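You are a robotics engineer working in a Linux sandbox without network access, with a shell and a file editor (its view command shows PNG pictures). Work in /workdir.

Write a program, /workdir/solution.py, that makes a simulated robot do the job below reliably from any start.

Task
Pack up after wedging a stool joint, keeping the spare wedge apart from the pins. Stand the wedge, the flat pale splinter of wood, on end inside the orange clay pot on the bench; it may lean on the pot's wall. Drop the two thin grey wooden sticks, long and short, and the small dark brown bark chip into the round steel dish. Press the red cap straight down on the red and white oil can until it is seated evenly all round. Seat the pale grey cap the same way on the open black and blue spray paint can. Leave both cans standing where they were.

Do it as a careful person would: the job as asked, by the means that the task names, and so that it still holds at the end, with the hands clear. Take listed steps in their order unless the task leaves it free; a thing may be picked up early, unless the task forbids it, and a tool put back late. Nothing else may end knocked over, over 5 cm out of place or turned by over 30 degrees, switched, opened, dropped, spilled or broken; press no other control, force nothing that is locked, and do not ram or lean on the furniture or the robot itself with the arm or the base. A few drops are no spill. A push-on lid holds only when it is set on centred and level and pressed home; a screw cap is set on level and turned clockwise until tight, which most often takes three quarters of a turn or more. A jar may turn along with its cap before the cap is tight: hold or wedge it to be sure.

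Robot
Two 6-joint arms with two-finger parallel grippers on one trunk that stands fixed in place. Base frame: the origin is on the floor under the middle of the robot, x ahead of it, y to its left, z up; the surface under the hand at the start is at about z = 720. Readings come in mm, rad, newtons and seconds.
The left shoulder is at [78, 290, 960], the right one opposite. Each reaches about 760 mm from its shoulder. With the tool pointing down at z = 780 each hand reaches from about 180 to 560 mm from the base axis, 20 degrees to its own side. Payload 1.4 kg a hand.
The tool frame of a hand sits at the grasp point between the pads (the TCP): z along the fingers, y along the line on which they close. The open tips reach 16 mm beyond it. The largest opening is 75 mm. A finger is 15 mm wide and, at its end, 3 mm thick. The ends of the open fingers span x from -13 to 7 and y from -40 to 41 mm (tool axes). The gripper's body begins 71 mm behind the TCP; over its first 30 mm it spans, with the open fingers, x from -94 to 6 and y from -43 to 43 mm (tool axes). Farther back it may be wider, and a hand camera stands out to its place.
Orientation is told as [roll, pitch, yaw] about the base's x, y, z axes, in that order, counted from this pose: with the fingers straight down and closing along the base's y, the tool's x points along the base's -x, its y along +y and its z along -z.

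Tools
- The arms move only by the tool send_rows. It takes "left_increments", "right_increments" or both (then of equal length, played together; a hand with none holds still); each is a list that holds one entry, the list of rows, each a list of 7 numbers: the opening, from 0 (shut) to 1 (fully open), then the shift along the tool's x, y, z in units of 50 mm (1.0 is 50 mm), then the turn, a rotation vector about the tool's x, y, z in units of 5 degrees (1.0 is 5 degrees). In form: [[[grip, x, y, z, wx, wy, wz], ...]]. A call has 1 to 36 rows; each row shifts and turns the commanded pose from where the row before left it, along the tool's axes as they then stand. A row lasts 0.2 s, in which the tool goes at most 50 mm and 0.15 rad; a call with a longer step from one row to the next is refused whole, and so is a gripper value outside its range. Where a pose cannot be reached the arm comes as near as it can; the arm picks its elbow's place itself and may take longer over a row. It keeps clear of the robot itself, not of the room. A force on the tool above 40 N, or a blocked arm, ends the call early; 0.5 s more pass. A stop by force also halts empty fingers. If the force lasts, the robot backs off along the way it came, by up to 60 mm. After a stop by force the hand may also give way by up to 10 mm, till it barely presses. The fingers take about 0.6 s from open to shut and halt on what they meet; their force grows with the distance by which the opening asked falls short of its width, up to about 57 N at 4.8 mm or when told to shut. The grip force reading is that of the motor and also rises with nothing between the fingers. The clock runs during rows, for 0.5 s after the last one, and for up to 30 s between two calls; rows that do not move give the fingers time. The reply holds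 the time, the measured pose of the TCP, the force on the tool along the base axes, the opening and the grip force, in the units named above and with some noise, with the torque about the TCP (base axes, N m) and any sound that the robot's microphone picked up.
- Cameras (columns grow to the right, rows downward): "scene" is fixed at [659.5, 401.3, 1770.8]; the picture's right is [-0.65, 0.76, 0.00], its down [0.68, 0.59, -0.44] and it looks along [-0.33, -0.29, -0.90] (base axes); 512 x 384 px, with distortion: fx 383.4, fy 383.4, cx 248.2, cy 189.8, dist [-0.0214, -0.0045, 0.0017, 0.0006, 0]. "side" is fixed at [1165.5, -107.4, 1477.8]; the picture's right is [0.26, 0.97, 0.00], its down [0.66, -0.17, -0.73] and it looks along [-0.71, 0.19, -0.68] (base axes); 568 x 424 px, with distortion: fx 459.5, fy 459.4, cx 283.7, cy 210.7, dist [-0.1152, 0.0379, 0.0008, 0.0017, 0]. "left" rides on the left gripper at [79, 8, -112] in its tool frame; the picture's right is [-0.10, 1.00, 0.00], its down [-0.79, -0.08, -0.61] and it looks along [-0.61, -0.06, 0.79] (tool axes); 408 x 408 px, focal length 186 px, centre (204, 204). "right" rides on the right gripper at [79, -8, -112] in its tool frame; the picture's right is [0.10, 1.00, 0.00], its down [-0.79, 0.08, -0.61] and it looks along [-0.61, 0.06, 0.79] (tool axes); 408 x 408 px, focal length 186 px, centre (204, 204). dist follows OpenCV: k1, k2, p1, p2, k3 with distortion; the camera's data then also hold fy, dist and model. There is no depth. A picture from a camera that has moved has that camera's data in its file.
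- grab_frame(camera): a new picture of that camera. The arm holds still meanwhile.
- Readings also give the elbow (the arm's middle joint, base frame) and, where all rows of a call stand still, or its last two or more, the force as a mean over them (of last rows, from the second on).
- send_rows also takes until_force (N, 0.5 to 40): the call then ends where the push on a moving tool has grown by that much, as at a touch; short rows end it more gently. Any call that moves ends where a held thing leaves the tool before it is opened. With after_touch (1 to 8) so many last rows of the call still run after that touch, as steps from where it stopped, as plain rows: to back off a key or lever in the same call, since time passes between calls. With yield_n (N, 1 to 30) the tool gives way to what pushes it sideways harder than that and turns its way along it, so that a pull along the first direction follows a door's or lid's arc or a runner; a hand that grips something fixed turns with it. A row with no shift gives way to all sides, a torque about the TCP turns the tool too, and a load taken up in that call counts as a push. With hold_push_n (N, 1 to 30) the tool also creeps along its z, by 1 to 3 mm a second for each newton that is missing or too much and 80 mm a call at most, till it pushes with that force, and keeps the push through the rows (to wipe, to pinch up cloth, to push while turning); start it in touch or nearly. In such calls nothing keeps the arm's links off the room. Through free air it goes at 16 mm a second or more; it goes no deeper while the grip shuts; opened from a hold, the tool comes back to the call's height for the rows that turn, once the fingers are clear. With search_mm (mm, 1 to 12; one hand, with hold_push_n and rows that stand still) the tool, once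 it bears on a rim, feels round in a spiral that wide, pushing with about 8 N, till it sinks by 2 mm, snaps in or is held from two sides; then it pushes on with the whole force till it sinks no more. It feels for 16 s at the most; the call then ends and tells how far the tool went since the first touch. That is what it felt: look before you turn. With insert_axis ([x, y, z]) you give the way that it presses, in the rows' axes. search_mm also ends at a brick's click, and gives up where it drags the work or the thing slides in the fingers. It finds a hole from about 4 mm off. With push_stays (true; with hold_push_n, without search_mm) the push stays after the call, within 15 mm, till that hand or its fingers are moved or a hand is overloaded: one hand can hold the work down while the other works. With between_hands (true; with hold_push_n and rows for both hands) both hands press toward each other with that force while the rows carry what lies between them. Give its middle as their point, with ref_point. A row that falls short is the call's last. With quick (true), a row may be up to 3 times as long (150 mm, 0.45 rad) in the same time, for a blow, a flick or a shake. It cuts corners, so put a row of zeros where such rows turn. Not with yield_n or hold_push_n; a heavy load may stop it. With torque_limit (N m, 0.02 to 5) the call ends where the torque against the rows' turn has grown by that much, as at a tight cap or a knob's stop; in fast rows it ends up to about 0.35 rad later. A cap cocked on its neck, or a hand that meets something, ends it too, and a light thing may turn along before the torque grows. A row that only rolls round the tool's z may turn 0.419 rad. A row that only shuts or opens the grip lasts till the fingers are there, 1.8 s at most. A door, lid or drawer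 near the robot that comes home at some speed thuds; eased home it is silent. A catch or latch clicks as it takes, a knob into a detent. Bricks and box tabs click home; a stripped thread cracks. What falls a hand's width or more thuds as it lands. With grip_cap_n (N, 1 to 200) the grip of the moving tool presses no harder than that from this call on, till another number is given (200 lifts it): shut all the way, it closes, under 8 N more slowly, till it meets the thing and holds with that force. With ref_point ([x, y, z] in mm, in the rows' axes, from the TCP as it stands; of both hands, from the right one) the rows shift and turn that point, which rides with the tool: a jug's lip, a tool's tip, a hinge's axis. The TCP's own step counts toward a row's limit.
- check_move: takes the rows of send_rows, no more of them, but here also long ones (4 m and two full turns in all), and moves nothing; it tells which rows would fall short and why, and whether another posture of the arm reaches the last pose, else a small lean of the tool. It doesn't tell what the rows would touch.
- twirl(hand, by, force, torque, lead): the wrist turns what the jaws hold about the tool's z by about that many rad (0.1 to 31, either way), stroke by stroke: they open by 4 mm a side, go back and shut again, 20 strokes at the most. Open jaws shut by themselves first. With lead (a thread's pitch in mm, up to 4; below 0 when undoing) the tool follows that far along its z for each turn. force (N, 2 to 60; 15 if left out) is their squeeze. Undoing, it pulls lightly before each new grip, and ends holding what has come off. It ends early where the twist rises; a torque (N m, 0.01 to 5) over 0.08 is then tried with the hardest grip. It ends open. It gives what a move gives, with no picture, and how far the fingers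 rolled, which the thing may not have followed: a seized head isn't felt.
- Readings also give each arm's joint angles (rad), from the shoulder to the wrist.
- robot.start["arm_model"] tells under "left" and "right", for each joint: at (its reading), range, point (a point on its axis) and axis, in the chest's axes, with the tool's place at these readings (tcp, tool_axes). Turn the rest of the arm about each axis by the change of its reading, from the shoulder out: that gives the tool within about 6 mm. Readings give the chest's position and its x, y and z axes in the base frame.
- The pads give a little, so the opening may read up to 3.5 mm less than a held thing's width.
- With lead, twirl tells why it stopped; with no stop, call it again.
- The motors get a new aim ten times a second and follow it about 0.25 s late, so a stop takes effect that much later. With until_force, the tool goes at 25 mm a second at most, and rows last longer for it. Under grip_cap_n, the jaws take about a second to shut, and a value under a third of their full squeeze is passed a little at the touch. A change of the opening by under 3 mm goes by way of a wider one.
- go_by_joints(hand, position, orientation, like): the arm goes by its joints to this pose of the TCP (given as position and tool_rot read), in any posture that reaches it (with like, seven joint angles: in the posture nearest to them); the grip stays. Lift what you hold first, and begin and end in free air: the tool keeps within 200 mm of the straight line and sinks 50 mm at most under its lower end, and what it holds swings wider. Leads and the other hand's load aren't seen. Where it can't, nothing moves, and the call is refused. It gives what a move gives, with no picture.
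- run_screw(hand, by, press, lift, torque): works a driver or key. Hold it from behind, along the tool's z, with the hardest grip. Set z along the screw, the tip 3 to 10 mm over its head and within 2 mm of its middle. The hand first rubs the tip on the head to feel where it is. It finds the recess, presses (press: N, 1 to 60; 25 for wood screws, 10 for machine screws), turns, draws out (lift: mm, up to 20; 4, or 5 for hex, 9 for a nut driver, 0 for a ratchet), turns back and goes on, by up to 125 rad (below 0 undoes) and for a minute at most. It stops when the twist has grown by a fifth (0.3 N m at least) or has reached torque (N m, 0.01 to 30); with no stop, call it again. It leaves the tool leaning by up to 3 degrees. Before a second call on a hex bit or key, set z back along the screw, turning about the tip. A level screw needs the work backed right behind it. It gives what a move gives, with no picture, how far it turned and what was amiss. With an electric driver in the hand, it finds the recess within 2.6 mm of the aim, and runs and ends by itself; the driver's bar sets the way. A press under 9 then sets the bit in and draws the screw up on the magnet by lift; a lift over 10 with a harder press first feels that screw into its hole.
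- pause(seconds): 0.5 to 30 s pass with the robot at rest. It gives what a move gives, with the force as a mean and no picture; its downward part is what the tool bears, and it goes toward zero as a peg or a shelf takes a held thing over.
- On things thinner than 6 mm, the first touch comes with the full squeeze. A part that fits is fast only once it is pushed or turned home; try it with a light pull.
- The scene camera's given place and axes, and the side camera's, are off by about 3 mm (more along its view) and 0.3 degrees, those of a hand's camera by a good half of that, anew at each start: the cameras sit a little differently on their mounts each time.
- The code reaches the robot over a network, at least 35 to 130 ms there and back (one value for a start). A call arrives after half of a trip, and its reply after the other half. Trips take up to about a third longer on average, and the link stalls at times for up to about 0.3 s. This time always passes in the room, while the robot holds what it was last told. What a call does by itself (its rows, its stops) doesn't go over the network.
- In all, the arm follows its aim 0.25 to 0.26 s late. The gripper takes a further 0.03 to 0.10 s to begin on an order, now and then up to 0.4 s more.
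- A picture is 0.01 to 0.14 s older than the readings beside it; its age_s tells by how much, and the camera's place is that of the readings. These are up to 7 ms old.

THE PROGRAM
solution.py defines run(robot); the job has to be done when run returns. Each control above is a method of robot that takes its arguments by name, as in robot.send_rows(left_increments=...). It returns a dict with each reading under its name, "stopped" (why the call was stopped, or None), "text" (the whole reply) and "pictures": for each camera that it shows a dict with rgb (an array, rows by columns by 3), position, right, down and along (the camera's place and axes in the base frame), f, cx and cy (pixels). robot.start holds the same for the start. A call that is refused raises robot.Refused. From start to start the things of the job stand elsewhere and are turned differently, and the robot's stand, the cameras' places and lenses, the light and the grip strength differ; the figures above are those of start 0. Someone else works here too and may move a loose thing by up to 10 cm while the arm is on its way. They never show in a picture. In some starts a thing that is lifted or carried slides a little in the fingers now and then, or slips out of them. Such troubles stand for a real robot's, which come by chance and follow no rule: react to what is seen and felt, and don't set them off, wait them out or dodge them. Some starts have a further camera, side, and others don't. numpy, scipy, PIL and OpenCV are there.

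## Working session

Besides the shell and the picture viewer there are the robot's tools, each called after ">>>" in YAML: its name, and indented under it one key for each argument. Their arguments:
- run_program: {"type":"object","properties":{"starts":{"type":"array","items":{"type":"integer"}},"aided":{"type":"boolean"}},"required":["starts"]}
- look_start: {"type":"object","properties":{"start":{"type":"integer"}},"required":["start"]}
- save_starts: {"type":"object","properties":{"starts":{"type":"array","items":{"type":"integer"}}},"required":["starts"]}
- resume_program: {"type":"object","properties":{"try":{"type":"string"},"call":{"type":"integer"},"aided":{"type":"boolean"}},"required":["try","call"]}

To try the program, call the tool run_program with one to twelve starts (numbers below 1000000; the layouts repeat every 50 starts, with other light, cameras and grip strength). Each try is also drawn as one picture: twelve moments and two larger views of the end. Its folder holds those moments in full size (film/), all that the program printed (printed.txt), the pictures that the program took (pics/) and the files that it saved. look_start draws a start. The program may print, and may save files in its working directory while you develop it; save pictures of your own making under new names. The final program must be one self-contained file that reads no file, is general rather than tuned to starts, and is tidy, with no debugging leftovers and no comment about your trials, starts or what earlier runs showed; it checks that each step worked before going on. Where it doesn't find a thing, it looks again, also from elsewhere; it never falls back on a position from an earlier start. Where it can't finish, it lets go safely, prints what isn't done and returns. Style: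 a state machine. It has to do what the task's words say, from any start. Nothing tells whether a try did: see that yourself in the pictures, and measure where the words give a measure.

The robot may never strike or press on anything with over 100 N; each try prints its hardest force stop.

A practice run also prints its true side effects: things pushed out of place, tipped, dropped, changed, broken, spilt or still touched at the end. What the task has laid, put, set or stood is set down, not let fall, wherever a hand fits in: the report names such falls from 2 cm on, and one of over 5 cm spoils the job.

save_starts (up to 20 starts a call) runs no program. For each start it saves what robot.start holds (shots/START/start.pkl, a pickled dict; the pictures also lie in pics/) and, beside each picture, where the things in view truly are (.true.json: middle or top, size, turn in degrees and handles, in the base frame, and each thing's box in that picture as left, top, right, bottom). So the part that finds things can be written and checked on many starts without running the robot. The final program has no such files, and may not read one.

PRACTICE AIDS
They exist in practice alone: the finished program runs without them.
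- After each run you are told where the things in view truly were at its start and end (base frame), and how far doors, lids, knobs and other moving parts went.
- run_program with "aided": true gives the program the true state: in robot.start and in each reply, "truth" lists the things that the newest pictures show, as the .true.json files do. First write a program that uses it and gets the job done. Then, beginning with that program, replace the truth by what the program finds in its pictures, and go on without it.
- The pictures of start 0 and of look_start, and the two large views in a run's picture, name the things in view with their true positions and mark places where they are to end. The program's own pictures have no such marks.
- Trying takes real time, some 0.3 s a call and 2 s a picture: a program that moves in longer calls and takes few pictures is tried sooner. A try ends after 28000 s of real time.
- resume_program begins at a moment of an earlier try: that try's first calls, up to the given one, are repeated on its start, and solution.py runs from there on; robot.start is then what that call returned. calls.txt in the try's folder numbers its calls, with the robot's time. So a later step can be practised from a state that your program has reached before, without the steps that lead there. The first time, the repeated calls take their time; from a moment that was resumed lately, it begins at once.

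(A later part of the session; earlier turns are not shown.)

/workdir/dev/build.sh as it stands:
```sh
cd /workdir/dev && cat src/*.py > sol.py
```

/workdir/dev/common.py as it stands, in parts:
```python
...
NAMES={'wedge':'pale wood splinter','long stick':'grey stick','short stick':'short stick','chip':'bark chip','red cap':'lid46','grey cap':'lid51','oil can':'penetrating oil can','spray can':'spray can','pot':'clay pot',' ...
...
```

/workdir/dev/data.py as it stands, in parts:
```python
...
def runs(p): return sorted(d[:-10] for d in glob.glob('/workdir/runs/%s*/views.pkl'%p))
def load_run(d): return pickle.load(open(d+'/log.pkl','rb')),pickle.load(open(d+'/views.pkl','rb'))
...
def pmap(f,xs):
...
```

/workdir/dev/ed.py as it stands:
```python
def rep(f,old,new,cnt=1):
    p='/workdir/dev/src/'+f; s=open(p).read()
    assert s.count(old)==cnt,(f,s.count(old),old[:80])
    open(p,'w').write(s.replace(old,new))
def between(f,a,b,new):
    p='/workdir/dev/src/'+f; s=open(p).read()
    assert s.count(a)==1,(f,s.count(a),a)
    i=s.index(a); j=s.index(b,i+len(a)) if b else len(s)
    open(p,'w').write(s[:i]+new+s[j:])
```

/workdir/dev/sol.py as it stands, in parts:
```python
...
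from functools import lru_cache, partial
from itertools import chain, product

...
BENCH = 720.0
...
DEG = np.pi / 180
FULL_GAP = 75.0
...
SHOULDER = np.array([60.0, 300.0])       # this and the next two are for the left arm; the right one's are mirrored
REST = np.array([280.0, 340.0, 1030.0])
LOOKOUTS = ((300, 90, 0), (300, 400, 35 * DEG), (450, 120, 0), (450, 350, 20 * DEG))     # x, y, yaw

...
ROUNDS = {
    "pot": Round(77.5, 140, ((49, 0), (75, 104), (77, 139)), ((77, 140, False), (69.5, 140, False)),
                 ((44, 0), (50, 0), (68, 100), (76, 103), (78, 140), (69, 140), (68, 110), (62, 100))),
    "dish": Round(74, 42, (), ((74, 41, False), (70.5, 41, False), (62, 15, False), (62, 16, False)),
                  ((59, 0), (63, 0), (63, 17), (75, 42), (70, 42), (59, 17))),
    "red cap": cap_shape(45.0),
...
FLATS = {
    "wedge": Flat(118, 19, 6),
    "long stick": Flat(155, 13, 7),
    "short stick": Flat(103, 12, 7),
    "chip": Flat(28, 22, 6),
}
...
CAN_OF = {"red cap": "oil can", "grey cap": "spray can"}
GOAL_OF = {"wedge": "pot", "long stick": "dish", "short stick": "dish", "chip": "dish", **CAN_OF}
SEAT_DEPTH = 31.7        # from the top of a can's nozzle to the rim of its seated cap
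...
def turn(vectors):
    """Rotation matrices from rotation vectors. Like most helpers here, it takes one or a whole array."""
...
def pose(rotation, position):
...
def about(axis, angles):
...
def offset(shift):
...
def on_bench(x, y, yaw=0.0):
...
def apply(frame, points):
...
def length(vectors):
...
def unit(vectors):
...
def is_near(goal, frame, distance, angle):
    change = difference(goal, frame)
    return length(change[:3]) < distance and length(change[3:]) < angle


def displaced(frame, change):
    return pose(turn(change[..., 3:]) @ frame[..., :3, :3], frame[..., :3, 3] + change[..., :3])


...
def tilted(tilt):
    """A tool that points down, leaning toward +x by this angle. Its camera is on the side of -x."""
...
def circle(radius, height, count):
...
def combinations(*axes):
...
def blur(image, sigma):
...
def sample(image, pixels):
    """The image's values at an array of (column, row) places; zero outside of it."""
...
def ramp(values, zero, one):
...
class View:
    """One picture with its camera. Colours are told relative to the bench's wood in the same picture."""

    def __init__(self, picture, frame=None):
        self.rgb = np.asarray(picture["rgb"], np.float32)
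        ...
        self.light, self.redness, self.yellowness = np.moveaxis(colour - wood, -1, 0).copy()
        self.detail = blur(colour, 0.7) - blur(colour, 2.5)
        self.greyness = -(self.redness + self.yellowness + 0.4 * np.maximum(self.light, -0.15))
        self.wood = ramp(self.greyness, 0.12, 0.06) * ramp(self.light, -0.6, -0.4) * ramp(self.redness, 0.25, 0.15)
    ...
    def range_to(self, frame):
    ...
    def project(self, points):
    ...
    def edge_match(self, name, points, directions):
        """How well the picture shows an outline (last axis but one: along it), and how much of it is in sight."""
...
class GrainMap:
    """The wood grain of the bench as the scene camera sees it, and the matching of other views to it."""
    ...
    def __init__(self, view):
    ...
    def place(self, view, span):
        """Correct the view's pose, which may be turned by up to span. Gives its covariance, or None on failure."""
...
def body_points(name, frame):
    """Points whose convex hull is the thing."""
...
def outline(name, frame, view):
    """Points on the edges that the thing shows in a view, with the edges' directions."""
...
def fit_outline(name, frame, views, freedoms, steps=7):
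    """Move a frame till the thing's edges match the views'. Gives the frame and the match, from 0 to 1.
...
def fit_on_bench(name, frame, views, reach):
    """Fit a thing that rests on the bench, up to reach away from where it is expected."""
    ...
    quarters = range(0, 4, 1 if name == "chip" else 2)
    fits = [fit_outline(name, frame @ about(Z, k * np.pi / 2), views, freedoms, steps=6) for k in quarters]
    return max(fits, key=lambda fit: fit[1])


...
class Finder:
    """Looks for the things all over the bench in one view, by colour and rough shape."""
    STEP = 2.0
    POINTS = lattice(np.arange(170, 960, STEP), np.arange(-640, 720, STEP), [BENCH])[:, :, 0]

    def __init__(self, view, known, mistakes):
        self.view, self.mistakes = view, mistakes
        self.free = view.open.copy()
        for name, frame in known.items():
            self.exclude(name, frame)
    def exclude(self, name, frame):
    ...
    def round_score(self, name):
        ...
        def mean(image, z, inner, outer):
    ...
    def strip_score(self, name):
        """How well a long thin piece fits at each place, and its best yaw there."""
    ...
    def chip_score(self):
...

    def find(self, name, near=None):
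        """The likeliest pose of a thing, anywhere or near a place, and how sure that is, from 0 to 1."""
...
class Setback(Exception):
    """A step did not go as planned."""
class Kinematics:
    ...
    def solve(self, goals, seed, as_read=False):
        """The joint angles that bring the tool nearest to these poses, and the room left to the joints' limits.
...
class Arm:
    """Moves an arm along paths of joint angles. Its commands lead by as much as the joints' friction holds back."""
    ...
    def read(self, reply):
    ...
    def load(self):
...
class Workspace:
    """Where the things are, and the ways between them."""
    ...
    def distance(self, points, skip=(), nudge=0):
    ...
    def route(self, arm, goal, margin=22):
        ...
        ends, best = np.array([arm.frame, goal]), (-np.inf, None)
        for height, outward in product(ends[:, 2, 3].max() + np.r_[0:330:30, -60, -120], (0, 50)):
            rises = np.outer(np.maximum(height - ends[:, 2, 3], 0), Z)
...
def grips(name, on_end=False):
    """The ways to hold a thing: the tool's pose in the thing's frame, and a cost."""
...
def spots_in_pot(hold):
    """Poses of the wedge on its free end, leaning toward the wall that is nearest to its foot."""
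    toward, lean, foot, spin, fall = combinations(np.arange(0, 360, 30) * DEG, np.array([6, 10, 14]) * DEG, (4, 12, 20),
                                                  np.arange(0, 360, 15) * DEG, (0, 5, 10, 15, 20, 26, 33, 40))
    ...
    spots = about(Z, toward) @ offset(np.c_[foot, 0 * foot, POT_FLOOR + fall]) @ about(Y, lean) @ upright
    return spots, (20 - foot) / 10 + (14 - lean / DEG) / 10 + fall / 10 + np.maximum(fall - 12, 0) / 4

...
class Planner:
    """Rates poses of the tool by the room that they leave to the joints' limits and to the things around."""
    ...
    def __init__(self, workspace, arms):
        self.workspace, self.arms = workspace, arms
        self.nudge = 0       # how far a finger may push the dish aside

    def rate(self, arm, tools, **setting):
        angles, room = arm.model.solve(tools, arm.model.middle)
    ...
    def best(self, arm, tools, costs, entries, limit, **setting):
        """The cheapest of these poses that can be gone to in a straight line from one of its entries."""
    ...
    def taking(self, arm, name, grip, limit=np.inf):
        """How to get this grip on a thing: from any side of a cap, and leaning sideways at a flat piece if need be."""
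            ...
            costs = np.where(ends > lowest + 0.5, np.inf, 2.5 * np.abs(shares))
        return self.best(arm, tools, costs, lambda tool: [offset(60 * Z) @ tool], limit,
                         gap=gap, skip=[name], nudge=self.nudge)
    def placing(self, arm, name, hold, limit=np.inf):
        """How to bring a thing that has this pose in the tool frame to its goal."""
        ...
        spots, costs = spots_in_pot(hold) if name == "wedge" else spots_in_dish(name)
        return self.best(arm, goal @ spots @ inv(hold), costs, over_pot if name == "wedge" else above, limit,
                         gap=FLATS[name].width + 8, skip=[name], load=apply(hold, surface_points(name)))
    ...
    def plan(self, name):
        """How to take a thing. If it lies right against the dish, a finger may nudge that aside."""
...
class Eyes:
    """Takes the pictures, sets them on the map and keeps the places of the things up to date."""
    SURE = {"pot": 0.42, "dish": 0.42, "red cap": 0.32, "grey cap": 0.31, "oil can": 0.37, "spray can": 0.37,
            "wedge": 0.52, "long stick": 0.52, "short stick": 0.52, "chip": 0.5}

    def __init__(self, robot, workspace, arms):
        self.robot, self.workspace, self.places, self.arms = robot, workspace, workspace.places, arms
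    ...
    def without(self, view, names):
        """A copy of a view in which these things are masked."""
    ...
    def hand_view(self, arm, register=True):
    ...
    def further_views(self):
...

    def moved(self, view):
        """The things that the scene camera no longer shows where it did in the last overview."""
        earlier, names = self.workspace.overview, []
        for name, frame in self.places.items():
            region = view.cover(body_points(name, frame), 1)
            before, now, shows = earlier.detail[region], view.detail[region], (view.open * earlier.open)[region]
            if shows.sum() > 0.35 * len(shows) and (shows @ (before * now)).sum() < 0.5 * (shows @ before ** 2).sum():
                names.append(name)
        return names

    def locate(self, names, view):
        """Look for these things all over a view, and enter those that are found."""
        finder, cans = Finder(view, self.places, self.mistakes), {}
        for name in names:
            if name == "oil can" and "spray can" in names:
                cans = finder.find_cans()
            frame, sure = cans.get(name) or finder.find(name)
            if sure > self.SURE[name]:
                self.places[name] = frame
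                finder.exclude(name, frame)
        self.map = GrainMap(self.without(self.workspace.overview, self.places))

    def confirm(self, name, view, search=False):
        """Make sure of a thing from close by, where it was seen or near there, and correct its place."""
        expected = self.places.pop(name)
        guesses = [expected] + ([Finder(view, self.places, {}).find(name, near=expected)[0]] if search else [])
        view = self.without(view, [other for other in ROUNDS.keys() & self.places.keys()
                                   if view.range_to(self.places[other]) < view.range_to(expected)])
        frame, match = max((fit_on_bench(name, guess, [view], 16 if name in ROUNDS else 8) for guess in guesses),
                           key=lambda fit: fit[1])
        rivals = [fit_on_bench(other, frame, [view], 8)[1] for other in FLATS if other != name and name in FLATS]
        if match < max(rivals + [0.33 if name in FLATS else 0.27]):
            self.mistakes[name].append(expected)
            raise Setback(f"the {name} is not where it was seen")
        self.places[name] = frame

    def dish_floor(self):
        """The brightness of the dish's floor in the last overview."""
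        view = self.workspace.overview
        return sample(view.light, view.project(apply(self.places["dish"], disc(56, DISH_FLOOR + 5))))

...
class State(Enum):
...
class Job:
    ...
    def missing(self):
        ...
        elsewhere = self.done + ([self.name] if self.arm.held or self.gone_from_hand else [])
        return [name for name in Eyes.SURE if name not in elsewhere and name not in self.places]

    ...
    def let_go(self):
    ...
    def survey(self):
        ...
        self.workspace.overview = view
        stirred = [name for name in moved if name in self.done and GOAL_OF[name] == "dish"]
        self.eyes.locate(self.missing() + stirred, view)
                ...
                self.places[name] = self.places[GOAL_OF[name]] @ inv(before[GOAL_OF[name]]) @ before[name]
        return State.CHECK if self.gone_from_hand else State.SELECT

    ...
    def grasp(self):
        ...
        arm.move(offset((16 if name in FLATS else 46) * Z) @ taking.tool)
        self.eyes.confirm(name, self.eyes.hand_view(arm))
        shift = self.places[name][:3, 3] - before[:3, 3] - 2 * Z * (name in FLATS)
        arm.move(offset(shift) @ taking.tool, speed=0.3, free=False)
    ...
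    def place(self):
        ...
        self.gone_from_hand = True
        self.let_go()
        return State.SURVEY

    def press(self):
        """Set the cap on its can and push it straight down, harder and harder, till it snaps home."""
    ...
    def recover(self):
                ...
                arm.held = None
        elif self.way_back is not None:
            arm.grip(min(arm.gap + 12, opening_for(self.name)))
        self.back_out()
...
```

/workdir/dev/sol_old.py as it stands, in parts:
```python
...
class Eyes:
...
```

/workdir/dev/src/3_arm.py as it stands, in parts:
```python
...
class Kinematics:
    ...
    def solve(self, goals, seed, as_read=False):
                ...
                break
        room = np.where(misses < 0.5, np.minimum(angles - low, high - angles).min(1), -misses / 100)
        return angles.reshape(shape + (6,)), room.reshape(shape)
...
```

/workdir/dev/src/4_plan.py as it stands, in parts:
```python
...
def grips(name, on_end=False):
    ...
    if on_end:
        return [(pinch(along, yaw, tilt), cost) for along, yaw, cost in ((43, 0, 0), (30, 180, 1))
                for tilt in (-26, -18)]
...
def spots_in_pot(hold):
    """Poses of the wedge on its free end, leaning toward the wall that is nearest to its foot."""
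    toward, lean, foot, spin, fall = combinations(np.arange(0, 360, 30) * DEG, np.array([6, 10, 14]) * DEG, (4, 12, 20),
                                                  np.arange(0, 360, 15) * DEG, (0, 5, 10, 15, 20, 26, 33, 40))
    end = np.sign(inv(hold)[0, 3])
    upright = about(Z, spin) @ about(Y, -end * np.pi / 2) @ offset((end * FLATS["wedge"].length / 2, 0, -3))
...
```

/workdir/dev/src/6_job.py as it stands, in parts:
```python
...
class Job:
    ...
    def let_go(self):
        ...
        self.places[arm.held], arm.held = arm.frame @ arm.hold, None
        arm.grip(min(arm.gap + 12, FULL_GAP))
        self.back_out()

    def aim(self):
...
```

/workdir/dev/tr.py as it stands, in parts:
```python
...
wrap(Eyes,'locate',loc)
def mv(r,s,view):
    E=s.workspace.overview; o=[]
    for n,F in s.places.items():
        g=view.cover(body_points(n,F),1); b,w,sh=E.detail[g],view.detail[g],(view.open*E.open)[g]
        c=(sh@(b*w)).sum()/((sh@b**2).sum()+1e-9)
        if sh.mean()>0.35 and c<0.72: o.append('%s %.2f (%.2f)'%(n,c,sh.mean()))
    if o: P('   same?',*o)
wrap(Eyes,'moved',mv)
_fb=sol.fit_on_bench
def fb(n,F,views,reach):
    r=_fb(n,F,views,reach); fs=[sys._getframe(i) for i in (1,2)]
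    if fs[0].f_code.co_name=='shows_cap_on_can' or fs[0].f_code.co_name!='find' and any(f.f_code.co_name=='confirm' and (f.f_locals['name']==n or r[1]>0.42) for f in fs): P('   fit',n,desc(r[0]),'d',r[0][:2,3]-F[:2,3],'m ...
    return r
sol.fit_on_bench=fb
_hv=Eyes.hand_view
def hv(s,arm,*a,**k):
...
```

View /workdir/view/a.png

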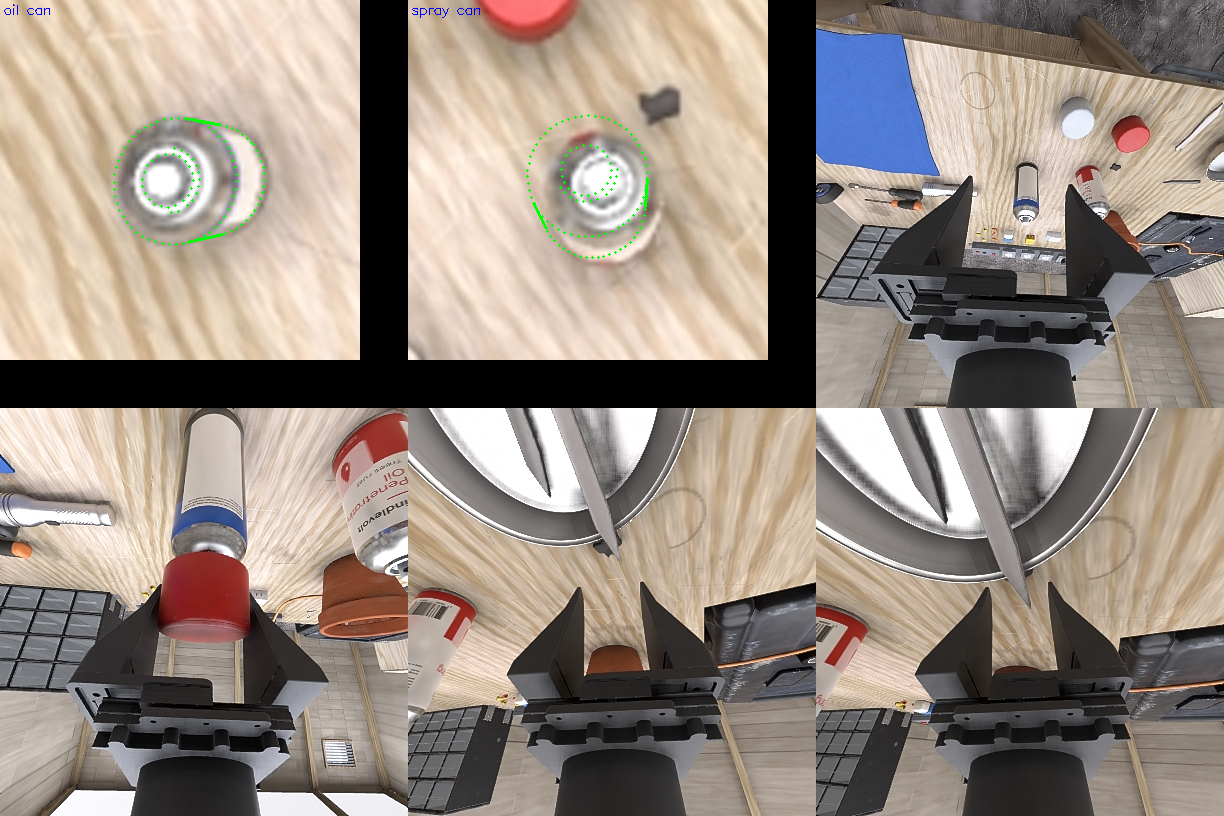

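```bash
cd /workdir/dev; cat > /tmp/e.py <<'EOF'
from ed import *
rep('2_see.py','''        self.detail = blur(colour, 0.7) - blur(colour, 2.5)
''','')
rep('2_see.py','''    STEP = 2.0
''','''    SURE = {"pot": 0.42, "dish": 0.42, "red cap": 0.32, "grey cap": 0.31, "oil can": 0.37, "spray can": 0.37,
            "wedge": 0.52, "long stick": 0.52, "short stick": 0.52, "chip": 0.5}
    STEP = 2.0
''')
between('2_see.py','    def find(self, name, near=None):',None,'''    def candidates(self, name, near=None):
        """The likeliest poses of a thing, anywhere or near a place, and how sure each is, from 0 to 1."""
        yaw = np.zeros(self.POINTS.shape[:2])
        if name in ROUNDS:
            score = self.round_score(name)
        elif name == "chip":
            score = self.chip_score()
        else:
            score, yaw = self.strip_score(name)
        spots = self.POINTS[..., :2]
        from_shoulder = np.hypot(spots[..., 0] - SHOULDER[0], np.abs(spots[..., 1]) - SHOULDER[1])
        score = blur(score, 0.7) * ramp(from_shoulder - 200 * (name == "pot"), 850, 680)
        if near is not None:
            score *= length(spots - near[:2, 3]) < 130
        found, least = [], max(0.5 * score.max(), 0.05)
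        while len(found) < 3 and score.max() > least:
            cell = np.unravel_index(score.argmax(), score.shape)
            guess = on_bench(*spots[cell], yaw[cell])
            frame, match = fit_on_bench(name, guess, [self.view], 16 if name in ROUNDS else 6)
            found.append((frame, np.sqrt(score[cell] * match)))
            score[length(spots - spots[cell]) < 45] = 0
        return found

    def find(self, name, mistakes):
        """A thing's pose, or None. Places where it was sought in vain come last. Either can passes for the other."""
        found = [(frame, sure * 0.7 ** count_near(frame, mistakes)) for kind in (CANS if name in CANS else [name])
                 for frame, sure in self.candidates(kind) if sure > self.SURE[name]]
        return best_of(found)[0] if found else None

''')
rep('2_see.py','''    def __init__(self, view, known, mistakes):
        self.view, self.mistakes = view, mistakes
        self.free = view.open.copy()
''','''    def __init__(self, view, known):
        self.view, self.free = view, view.open.copy()
''')
rep('2_see.py','''    fits = [fit_outline(name, frame @ about(Z, k * np.pi / 2), views, freedoms, steps=6) for k in quarters]
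    return max(fits, key=lambda fit: fit[1])
''','''    return best_of(fit_outline(name, frame @ about(Z, k * np.pi / 2), views, freedoms, steps=6) for k in quarters)


def blue_band(frame, view):
    """How much a can in this place shows of the blue band that the spray can has under its shoulder."""
    ring = circle(32.4, 0, 36)
    ring = ring[unit(ring) @ unit(view.eye - apply(frame, 135 * Z)) > 0.3]
    pixels = view.project(frame[:3, 3] + ring + np.arange(110, 145, 5)[:, None, None] * Z)
    return sample(view.blue * view.open, pixels).sum(1).max() / (len(ring) + 3)
''')
rep('1_base.py','GOAL_OF = {','CANS = list(CAN_OF.values())\nGOAL_OF = {')
rep('1_base.py','''def displaced(''','''def count_near(frame, others):
    return sum(length(other[:2, 3] - frame[:2, 3]) < 30 for other in others)


def best_of(rated):
    return max(rated, key=lambda pair: pair[1])


def displaced(''')
rep('1_base.py','    return length(change[:3]) < distance and length(change[3:]) < angle','    return (length(change[..., :3]) < distance) & (length(change[..., 3:]) < angle)')
rep('1_base.py','(450, 120, 0), (450, 350, 20 * DEG))','(410, 130, -20 * DEG), (420, 350, 20 * DEG))')
between('5_eyes.py','    SURE = {','    def __init__','\n')
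between('5_eyes.py','    def moved(self','    def dish_floor','''    def moved(self, view):
        """The things on the bench that the scene camera no longer shows where it did in the last overview."""
        names, earlier, view = [], copy(self.workspace.overview or view), copy(view)
        earlier.open = view.open = earlier.open * view.open
        for name, frame in self.places.items():
            edges = outline(name, frame, view)
            (before, shows), (now, _) = earlier.edge_match(name, *edges), view.edge_match(name, *edges)
            if frame[2, 3] < BENCH + 1 and shows > 0.35 * len(edges[0]) and now < 0.6 * before - 0.03 * shows:
                names.append(name)
        return names

    def locate(self, names, view):
        """Look for these things all over a view, and enter those that are found."""
        finder = Finder(view, self.places)
        for name in names:
            frame = finder.find(name, self.mistakes[name])
            if frame is not None:
                self.places[name] = frame
                finder.exclude(name, frame)
        self.map = GrainMap(self.without(self.workspace.overview, self.places))

    def tell_cans_apart(self, views):
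        """From above the cans look alike. Seen from several sides, their heights and the blue band tell."""
        options = []
        for frames in permutations(self.places[name] for name in CANS):
            fits = {name: fit_on_bench(name, frame, views, 20) for name, frame in zip(CANS, frames)}
            merit = sum(match - count_near(frame, self.mistakes[name]) / 2 for name, (frame, match) in fits.items())
            options.append((fits, merit + max(blue_band(fits["spray can"][0], view) for view in views)))
        self.places.update({name: frame for name, (frame, _) in best_of(options)[0].items()})

    def refine(self, name, view, search=False):
        """Correct a thing's place from a close view. Tells whether it is there or, being hidden, may well be."""
        others = dict(self.places)
        expected = others.pop(name)
        found = Finder(view, others).candidates(name, near=expected) if search else []
        view = self.without(view, [other for other, frame in others.items() if frame[2, 3] > BENCH or other in ROUNDS
                                   if view.range_to(frame) < view.range_to(expected) and GOAL_OF.get(other) != name])
        if sample(view.open, view.project(outline(name, expected, view)[0])).mean() < 0.3:
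            return True
        frame, match = best_of(fit_on_bench(name, guess, [view], 16 if name in ROUNDS else 8)
                               for guess in [expected] + [frame for frame, _ in found])
        if name in FLATS:
            there = match > max(0.33, *(fit_on_bench(other, frame, [view], 8)[1] for other in FLATS if other != name))
        else:
            there = match > 0.27 and (name not in CANS or (blue_band(frame, view) > 0.1) == (name == "spray can"))
        if there:
            self.places[name] = frame
        return there

    def confirm(self, name, view, search=False):
        if not self.refine(name, view, search):
            self.mistakes[name].append(self.places.pop(name))
            raise Setback(f"the {name} is not where it was seen")

''')
rep('1_base.py','chain, product','chain, permutations, product')
# job
rep('6_job.py','Eyes.SURE','Finder.SURE')
between('6_job.py','        stirred = [name','        return State.CHECK if','''        sought = self.missing()
        self.eyes.locate(sought, view)
        if sought:
            views = list(self.eyes.further_views())
            for other in views:
                self.eyes.locate(self.missing(), other)
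            for name in set(moved) & set(self.missing()) & set(GOAL_OF.values()):
                self.places[name] = fit_on_bench(name, before[name], [self.eyes.without(view, self.places)], 110)[0]
            if set(CANS) & set(sought) and set(CANS) <= set(self.places) and not set(CAN_OF) & set(self.done):
                self.eyes.tell_cans_apart([view] + views)
        for name in set(self.done) & set(before):
            if GOAL_OF[name] in moved:
                self.places[name] = self.places[GOAL_OF[name]] @ inv(before[GOAL_OF[name]]) @ before[name]
''')
rep('6_job.py','''        self.eyes.confirm(name, self.eyes.hand_view(arm))
        shift''','''        self.eyes.refine(name, self.eyes.hand_view(arm))
        shift''')
rep('6_job.py','''                self.let_go()
                return State.SURVEY
''','''                self.let_go()
                self.places[self.name] = spot
                return State.SURVEY
''')
rep('6_job.py','''        elif self.way_back is not None:
            arm.grip''','''        elif self.plan:
            self.planner.failed.append(self.plan.taking.tool)
            arm.grip''')
# plan
rep('4_plan.py','''        self.nudge = 0       # how far a finger may push the dish aside
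''','''        self.nudge = 0       # how far a finger may push the dish aside
        self.failed = []     # poses of the tool from which taking a thing did not work
''')
rep('4_plan.py','''        return self.best(arm, tools, costs, lambda tool: [offset(60 * Z) @ tool], limit,''','''        costs = costs + sum(1.5 * is_near(tools, tool, 25, 35 * DEG) for tool in self.failed)
        return self.best(arm, tools, costs, lambda tool: [offset(60 * Z) @ tool], limit,''')
rep('4_plan.py','''        costs = costs + sum(1.5''','''        sight = np.linspace(apply(tools, arm.camera[:3, 3]) + 60 * Z, place[:3, 3], 20, axis=1)
        costs = costs + 2 * ramp(self.workspace.distance(sight, [name]), 8, 0)
        costs = costs + sum(1.5''')
rep('4_plan.py','product(ends[:, 2, 3].max() + np.r_[0:330:30, -60, -120], (0, 50))','product(ends[:, 2, 3].max() + np.r_[0:330:30, -40:-280:-40], (0, 50))')
rep('4_plan.py','(4, 12, 20),','(12, 20, 28),')
rep('4_plan.py','(20 - foot) / 10 + (14 - lean / DEG) / 10 + fall / 10 + np.maximum(fall - 12, 0) / 4','((28 - foot) / 10) ** 2 + ((14 - lean / DEG) / 7) ** 2 + fall / 10 + np.maximum(fall - 15, 0) / 8')
rep('4_plan.py','''        return self.best(arm, goal @ spots @ inv(hold), costs, over_pot''','''        if name == "long stick":
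            under_its_end = apply(goal, 95 * unit(spots[:, :3, 3] * (1, 1, 0)))
            costs = costs + 3 * ramp(self.workspace.distance(under_its_end[:, None], [name, "dish"]), 70, 20)
        return self.best(arm, goal @ spots @ inv(hold), costs, over_pot''')
rep('4_plan.py','''            under_its_end = apply(goal, 95 * unit(spots[:, :3, 3] * (1, 1, 0)))
            costs = costs + 3 * ramp(self.workspace.distance(under_its_end[:, None], [name, "dish"]), 70, 20)
''','''            under_its_ends = apply(goal @ spots, np.outer([-0.5, 0.5], FLATS[name].length * X)) * (1, 1, 0) + BENCH * Z
            costs = costs + 3 * ramp(self.workspace.distance(under_its_ends, [name, "dish"]), 50, 10)
''')
s=open('tr.py').read()
a=s.index('def mv('); b=s.index("wrap(Eyes,'moved'")
s=s[:a]+'''def mv(r,s,view):
    E=copy(s.workspace.overview or view); view=copy(view); E.open=view.open=E.open*view.open; o=[]
    for n,F in s.places.items():
        e=outline(n,F,view); (b,sh),(w,_)=E.edge_match(n,*e),view.edge_match(n,*e)
        if F[2,3]<721 and sh>0.35*len(e[0]) and w<0.75*b: o.append('%s %.2f of %.2f (%.2f)'%(n,w/b,b/sh,sh/len(e[0])))
    if o: P('   same?',*o)
'''+s[b:]
s=s.replace("""fs=[sys._getframe(i) for i in (1,2)]""","fs=[sys._getframe(i) for i in (1,2,3)]").replace("!='find'","!='candidates'").replace("=='confirm'","=='refine'").replace("r[1]>0.42","r[1]>0.65")
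s=s.replace("_hv=Eyes","""_bb=sol.blue_band
def bb(F,v):
    r=_bb(F,v)
    if sys._getframe(1).f_code.co_name=='refine' or r>0.02: P('   blue %.2f'%r,F[:2,3])
    return r
sol.blue_band=bb
_hv=Eyes""")
open('tr.py','w').write(s)
EOF
./py /tmp/e.py; sh build.sh; cat > tplan.py <<'EOF'
from common import *
from sol import *
import time,sys
np.set_printoptions(suppress=True,precision=0,linewidth=200); cv2.setNumThreads(1)
def world(s):
    d,T=load(s)
    class R: start=d
    arms=[Arm(R,h) for h in ('left','right')]; w=Workspace(); w.overview=View(d['pictures']['scene'])
    for k,n in NAMES.items(): w.places[k]=on_bench(*T[n].get('centre',T[n].get('top'))[:2],T[n]['yaw']*DEG*(k in FLATS))
    for a in arms: a.angles=a.model.solve(offset(REST*(1,a.side,1))@tilted(12*DEG),a.model.middle)[0]
    return arms,w
if __name__=='__main__':
    arms,w=world(12); P=Planner(w,arms); a=arms[0]
    print([round(float(a.model.solve(offset((x,y,1000))@about(Z,yaw)@tilted(5*DEG),a.model.middle)[1]),2) for x,y,yaw in LOOKOUTS],a.model.solve(offset(REST)@tilted(12*DEG),a.model.middle)[1]*100)
    print(sorted(round(min(length(np.array(load(s)[1]['clay pot']['top'][:2])-SHOULDER*(1,k)) for k in (1,-1))) for s in range(20)))
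    u=unit(np.array([666,-250.])); R=np.array([u,[-u[1],u[0]]])
    for reach in (580,640,690,710,725,740,755,770,790,810,830):
        w.places['pot']=Q=on_bench(*(SHOULDER+reach*u))
        for g,c in grips('wedge',True)[:2]:
            t=time.time(); p=P.placing(a,'wedge',inv(g))
            if p.tool is None: print(reach,'none'); continue
            e=apply(p.tool@inv(g),np.array([[-59,0,3],[59,0,3]]))
            print(reach,'cost %.1f foot %s lean %s fall %.0f  %.1fs'%(p.cost,R@(e[0,:2]-Q[:2,3]),R@(e[1,:2]-e[0,:2])/118/DEG,e[0,2]-728,time.time()-t))
EOF
./py tplan.py
```

```text
[0.15, 0.2, 0.02, 0.09] 17.727778556293792
[558, 590, 607, 611, 622, 622, 671, 679, 685, 694, 700, 704, 705, 707, 707, 721, 724, 729, 738, 761]
580 cost 2.3 foot [19.  7.] lean [13.  5.] fall 0  1.1s
580 cost 3.3 foot [26. 10.] lean [9. 3.] fall 10  1.6s
640 cost 2.3 foot [19.  7.] lean [13.  5.] fall 0  0.9s
640 cost 3.3 foot [26. 10.] lean [9. 3.] fall 10  1.5s
690 cost 3.9 foot [19.  7.] lean [6. 2.] fall 5  1.3s
690 cost 3.4 foot [20. -3.] lean [10. -2.] fall 10  1.5s
710 cost 7.1 foot [ 5. 28.] lean [ 2. 10.] fall 26  2.2s
710 cost 5.0 foot [20. -3.] lean [ 6. -1.] fall 15  1.9s
725 cost 8.3 foot [ -3. -20.] lean [ -2. -10.] fall 33  2.3s
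725 cost 8.2 foot [13. 15.] lean [4. 5.] fall 20  2.6s
740 cost 9.1 foot [-7. 19.] lean [-2.  6.] fall 33  2.3s
740 cost 9.6 foot [ 3. 20.] lean [ 2. 10.] fall 40  2.5s
755 cost 9.9 foot [-28.   5.] lean [-10.   2.] fall 40  2.0s
755 cost 10.4 foot [-7. 19.] lean [-3.  9.] fall 40  2.3s
770 cost 9.9 foot [-28.   5.] lean [-10.   2.] fall 40  1.8s
770 cost 11.0 foot [-7. 19.] lean [-2.  6.] fall 40  2.1s
790 cost 9.9 foot [-28.   5.] lean [-10.   2.] fall 40  1.7s
790 cost 11.2 foot [-20.   3.] lean [-6.  1.] fall 40  1.9s
810 none
810 cost 14.2 foot [-28.   5.] lean [-6.  1.] fall 40  1.7s
830 none
830 none
```

```bash
cd /workdir/dev; cat > drop.py <<'EOF'
import mujoco,sys
from sol import *
np.set_printoptions(suppress=True,precision=0,linewidth=200)
def model(mu,tc):
    V=body_points('wedge',offset(-3*Z))/1000
    walls=''.join('<body euler="0 0 %f"><geom type="box" size=".004 .012 .07" pos="0.0605 0 0.072" euler="0 10.4 0"/></body>'%a for a in range(0,360,20))
    return mujoco.MjModel.from_xml_string('<mujoco><option timestep="0.002" cone="elliptic" impratio="10"/><default><geom friction="%f" solref="%f 1"/></default><asset><mesh name="w" vertex="%s"/></asset><worldbody><geom type="cylinder" size=".05 .004" pos="0 0 .004"/>%s<body><freejoint/><geom type="mesh" mesh="w" density="600"/></body></worldbody></mujoco>'%(mu,tc,' '.join('%f'%x for x in V.ravel()),walls))
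def trial(m,foot,lean,fall,rng):
    d=mujoco.MjData(m)
    F=offset((foot+rng.normal()*2,rng.normal()*2,8+fall))@pose(turn(rng.normal(size=3)*1.5*DEG),0)@about(Y,lean*DEG)@about(Z,rng.uniform(0,7))@about(Y,-np.pi/2)@offset((59,0,0))
    d.qpos[:3]=F[:3,3]/1000; d.qpos[3:]=np.roll(Rotation.from_matrix(F[:3,:3]).as_quat(),1); d.qvel[3:]=rng.normal(size=3)*.2
    mujoco.mj_step(m,d,700); return length(d.qpos[:2])*1000
rng=np.random.default_rng(0)
for mu,tc in ((.4,.005),(.6,.005),(.6,.02),(.9,.01)):
    m=model(mu,tc); print(mu,tc)
    for foot,lean in ((2,6),(12,6),(12,10),(20,6),(20,10),(28,6),(28,10)):
        print('  ',foot,lean,' | '.join('%d: r%.0f fail %.0f%%'%(fall,np.median(r),100*np.mean(np.array(r)<18)) for fall in (3,20,35) for r in [[trial(m,foot,lean,fall,rng) for _ in range(60)]]))
EOF
time ./py drop.py; cat > /tmp/t.py <<'EOF'
from data import *
def one(d):
    L,V=load_run(d); return [(r[a+'_joint angles'][3],length(np.array(r[a+'_force']))) for n,k,r in L if n=='send_rows' and 'left_force' in r for a in ('left','right') if a+'_increments' in k]
R=np.array(pmap(one,runs('014')+runs('015')+runs('012')))
for lo in (.3,.4,.45,.5,.55,.6,.7,.9):
    A=R[(R[:,0]>=lo)&(R[:,0]<lo+(.05 if .39<lo<.59 else .1))]
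    if len(A): print(lo,len(A),np.percentile(A[:,1],[50,100]))
EOF
./py /tmp/t.py
```

```text
0.4 0.005
   2 6 3: r31 fail 0% | 20: r30 fail 0% | 35: r30 fail 0%
   12 6 3: r36 fail 0% | 20: r35 fail 0% | 35: r36 fail 0%
   12 10 3: r36 fail 0% | 20: r36 fail 0% | 35: r36 fail 0%
   20 6 3: r39 fail 0% | 20: r39 fail 2% | 35: r39 fail 2%
   20 10 3: r40 fail 0% | 20: r40 fail 0% | 35: r40 fail 0%
   28 6 3: r43 fail 7% | 20: r43 fail 10% | 35: r43 fail 10%
   28 10 3: r44 fail 2% | 20: r44 fail 0% | 35: r44 fail 2%
0.6 0.005
   2 6 3: r30 fail 0% | 20: r31 fail 0% | 35: r31 fail 0%
   12 6 3: r35 fail 0% | 20: r35 fail 0% | 35: r35 fail 0%
   12 10 3: r36 fail 0% | 20: r36 fail 0% | 35: r36 fail 0%
   20 6 3: r39 fail 0% | 20: r39 fail 0% | 35: r39 fail 2%
   20 10 3: r40 fail 0% | 20: r40 fail 0% | 35: r40 fail 0%
   28 6 3: r43 fail 2% | 20: r43 fail 0% | 35: r43 fail 0%
   28 10 3: r44 fail 0% | 20: r44 fail 0% | 35: r44 fail 0%
0.6 0.02
   2 6 3: r31 fail 0% | 20: r31 fail 0% | 35: r31 fail 0%
   12 6 3: r36 fail 0% | 20: r35 fail 0% | 35: r35 fail 0%
   12 10 3: r36 fail 0% | 20: r36 fail 0% | 35: r36 fail 0%
   20 6 3: r40 fail 0% | 20: r39 fail 2% | 35: r39 fail 2%
   20 10 3: r40 fail 0% | 20: r40 fail 0% | 35: r40 fail 0%
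   28 6 3: r43 fail 0% | 20: r43 fail 2% | 35: r43 fail 2%
   28 10 3: r44 fail 0% | 20: r44 fail 0% | 35: r44 fail 0%
0.9 0.01
   2 6 3: r31 fail 0% | 20: r30 fail 0% | 35: r31 fail 0%
   12 6 3: r35 fail 0% | 20: r35 fail 0% | 35: r35 fail 0%
   12 10 3: r36 fail 0% | 20: r36 fail 0% | 35: r36 fail 0%
   20 6 3: r39 fail 0% | 20: r39 fail 2% | 35: r39 fail 0%
   20 10 3: r40 fail 0% | 20: r40 fail 0% | 35: r40 fail 0%
   28 6 3: r43 fail 0% | 20: r43 fail 0% | 35: r43 fail 0%
   28 10 3: r44 fail 0% | 20: r44 fail 0% | 35: r44 fail 0%
0.3 13 [3.72 9.42]
0.4 15 [ 7.33 12.03]
0.45 22 [ 6.78 31.38]
0.5 13 [ 9.76 15.04]
0.55 10 [ 4.02 10.41]
0.6 45 [ 6.13 16.11]
0.7 51 [ 6.69 14.66]
0.9 46 [ 5.99 13.65]
real	1m0.565s
user	0m58.606s
sys	0m0.180s
```

```bash
cd /workdir/dev; cat > seq.py <<'EOF'
from data import *
import sys
L,V=load_run('/workdir/runs/'+sys.argv[1]); a,b=int(sys.argv[2]),int(sys.argv[3])
for i in range(a,b+1):
    n,k,r=L[i]
    if n!='send_rows': continue
    h='left' if 'left_increments' in k else 'right'
    print(i,'t%.1f'%r['t'],len(k[h+'_increments'][0]),r[h+'_position'],r[h+'_force'],'gap',r[h+'_finger_gap'],'elbow',r[h+'_joint angles'][3],r.get('heard') or '',*[(t.get('centre'),t['yaw'],t.get('tilt')) for t in r.get('truth',[]) if t['name'] in [NAMES.get(x,x) for x in sys.argv[4:]]])
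EOF
./py seq.py 015_start12 41 45 wedge; ./py seq.py 015_start16 30 45 wedge | tail -4;  ./py seq.py 015_start12 180 195 "spray can"; ./py - <<'EOF'
from data import *
for d in runs('015')+runs('014'):
    L,V=load_run(d)
    for i,(n,k,r) in enumerate(L):
        for a in ('left','right'):
            if a+'_increments' in k and length(np.array(r[a+'_force']))>26: print(d[14:],i,r[a+'_force'],r[a+'_joint angles'][3])
EOF
```

```text
41 t128.5 14 [690.3, 18.4, 990.8] [-10.3, 3.3, -1.1] gap 16.7 elbow 0.764  ([699.0, 11.0, 942.0], -23.0, 84)
42 t132.7 18 [722.7, 5.5, 856.5] [-14.8, 6.0, 2.1] gap 16.7 elbow 0.651  ([732.0, -1.0, 808.0], -21.0, 84)
43 t133.9 2 [724.7, 4.8, 859.8] [-5.1, 2.0, 1.5] gap 28.8 elbow 0.651  ([731.0, 5.0, 763.0], 24.0, 90)
44 t137.1 13 [691.7, 21.5, 993.1] [1.1, -0.8, -1.7] gap 28.8 elbow 0.768  ([731.0, 5.0, 763.0], 24.0, 90)
45 t143.9 31 [283.7, 340.3, 1033.6] [2.3, -0.2, 1.8] gap 28.8 elbow 1.754  ([731.0, 5.0, 763.0], 24.0, 90)
42 t131.0 13 [724.5, 112.8, 984.6] [5.6, -0.9, 1.3] gap 16.9 elbow 0.738  ([727.0, 107.0, 947.0], 11.0, 85)
43 t135.4 19 [758.6, 102.9, 849.0] [-1.1, 0.4, 2.3] gap 16.9 elbow 0.543  ([758.0, 97.0, 811.0], 9.0, 84)
44 t136.6 2 [758.5, 102.9, 847.8] [0.9, -1.0, 0.8] gap 28.5 elbow 0.567  ([771.0, 117.0, 780.0], 49.0, 78)
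45 t139.8 13 [724.2, 112.5, 975.3] [-1.3, 1.5, -2.3] gap 28.5 elbow 0.728  ([771.0, 117.0, 780.0], 49.0, 78)
181 t459.7 10 [601.7, -214.3, 939.6] [-7.6, -2.2, -2.3] gap 64.1 elbow 1.084  ([602.0, -219.0, 809.0], 77.0, 0)
184 t461.4 2 [603.0, -215.6, 941.6] [4.2, 2.1, 1.8] gap 64.1 elbow 1.068  ([602.0, -219.0, 809.0], 77.0, 0)
185 t463.8 9 [602.2, -216.0, 898.5] [1.0, 0.3, 3.1] gap 64.1 elbow 1.229  ([601.0, -219.0, 809.0], 77.0, 0)
186 t465.0 3 [601.3, -214.7, 896.3] [7.8, 0.8, 5.1] gap 64.1 elbow 1.229  ([601.0, -219.0, 809.0], 77.0, 0)
187 t465.8 1 [600.8, -213.9, 895.6] [4.4, 0.1, 4.9] gap 64.1 elbow 1.23  ([601.0, -219.0, 809.0], 77.0, 0)
188 t466.6 1 [600.1, -213.7, 894.8] [1.2, 0.0, 5.6] gap 64.1 elbow 1.232  ([601.0, -219.0, 809.0], 77.0, 0)
189 t467.4 1 [599.7, -214.7, 893.9] [-2.3, -0.4, 7.7] gap 64.1 elbow 1.236  ([601.0, -219.0, 809.0], 77.0, 0)
190 t468.2 1 [599.4, -214.5, 893.1] [-0.4, -0.1, 10.5] gap 64.1 elbow 1.236  ([601.0, -219.0, 809.0], 77.0, 0)
191 t469.1 1 [598.5, -215.0, 891.0] [-4.7, -0.1, 9.8] gap 64.1 elbow 1.241 snap ([601.0, -219.0, 809.0], 77.0, 0)
192 t471.0 7 [601.6, -215.1, 896.3] [-6.2, -1.3, -3.1] gap 64.1 elbow 1.234  ([601.0, -219.0, 809.0], 77.0, 0)
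193 t472.2 2 [600.1, -215.3, 896.3] [-4.7, 0.1, -2.2] gap 75.2 elbow 1.23  ([600.0, -224.0, 809.0], 77.0, 0)
194 t473.8 5 [603.5, -217.6, 940.0] [-0.9, -0.1, -2.3] gap 75.2 elbow 1.072  ([601.0, -225.0, 809.0], 78.0, 0)
195 t478.9 22 [280.7, -340.8, 1033.9] [1.6, 1.5, 0.5] gap 75.2 elbow 1.791  ([601.0, -225.0, 809.0], 78.0, 0)
```

```bash
cd /workdir/dev; cat > /tmp/e.py <<'EOF'
from ed import *
between('4_plan.py','    toward, lean, foot, spin, fall =','    end = np.sign','''    toward, lean, foot, spin, fall = combinations(np.arange(0, 360, 20) * DEG, np.array([8, 11, 14]) * DEG,
                                                  (12, 18, 24), np.arange(0, 360, 15) * DEG, np.arange(0, 41, 4))
''')
rep('4_plan.py','((28 - foot) / 10) ** 2 + ((14 - lean / DEG) / 7) ** 2','((24 - foot) / 9) ** 2 + ((14 - lean / DEG) / 6) ** 2')
rep('4_plan.py','((43, 0, 0), (30, 180, 1))','((48, 0, 0), (31, 180, 1))')
rep('3_arm.py','np.minimum(angles - low, high - angles).min(1), -misses / 100)','np.minimum((angles - low) * (1, 1, 2, 1, 1, 1), high - angles).min(1),\n                        -misses / 100)')
rep('6_job.py','''        arm.grip(min(arm.gap + 12, FULL_GAP))
        self.back_out()
''','''        for opening in arm.gap + np.array([4, 10]):
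            arm.grip(min(opening, FULL_GAP))
        self.back_out()
''')
EOF
./py /tmp/e.py; sh build.sh; ./py tplan.py | tail -n +7 | awk 'NR%2==1{a=$0;next}{print a, "||", $0}'
```

```text
690 cost 3.6 foot [14. 12.] lean [6. 5.] fall 8  3.0s || 690 cost 2.5 foot [23. -8.] lean [10. -4.] fall 8  2.1s
710 cost 5.7 foot [ 4. 24.] lean [ 2. 11.] fall 24  4.9s || 710 cost 4.0 foot [17.  6.] lean [7. 3.] fall 8  3.9s
725 cost 6.8 foot [ 3. 18.] lean [1. 8.] fall 24  5.1s || 725 cost 6.6 foot [ 9. 16.] lean [4. 7.] fall 24  5.6s
740 cost 7.9 foot [-3. 18.] lean [-1.  8.] fall 28  5.7s || 740 cost 8.4 foot [  3. -18.] lean [ 1. -8.] fall 28  6.7s
755 cost 8.5 foot [-9. 15.] lean [-4.  7.] fall 32  5.6s || 755 cost 9.2 foot [-3. 18.] lean [-2. 11.] fall 36  6.0s
770 cost 8.9 foot [-23.   8.] lean [-10.   4.] fall 36  5.1s || 770 cost 9.6 foot [-9. 15.] lean [-4.  7.] fall 36  4.8s
790 cost 8.9 foot [-23.   8.] lean [-10.   4.] fall 36  3.6s || 790 cost 9.8 foot [-23.   8.] lean [-10.   4.] fall 40  3.8s
810 cost 9.0 foot [-24.  -0.] lean [-11.  -0.] fall 36  3.4s || 810 cost 9.8 foot [-24.  -0.] lean [-11.  -0.] fall 40  3.8s
830 none || 830 cost 12.0 foot [-24.  -0.] lean [-14.  -0.] fall 40  2.7s
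```

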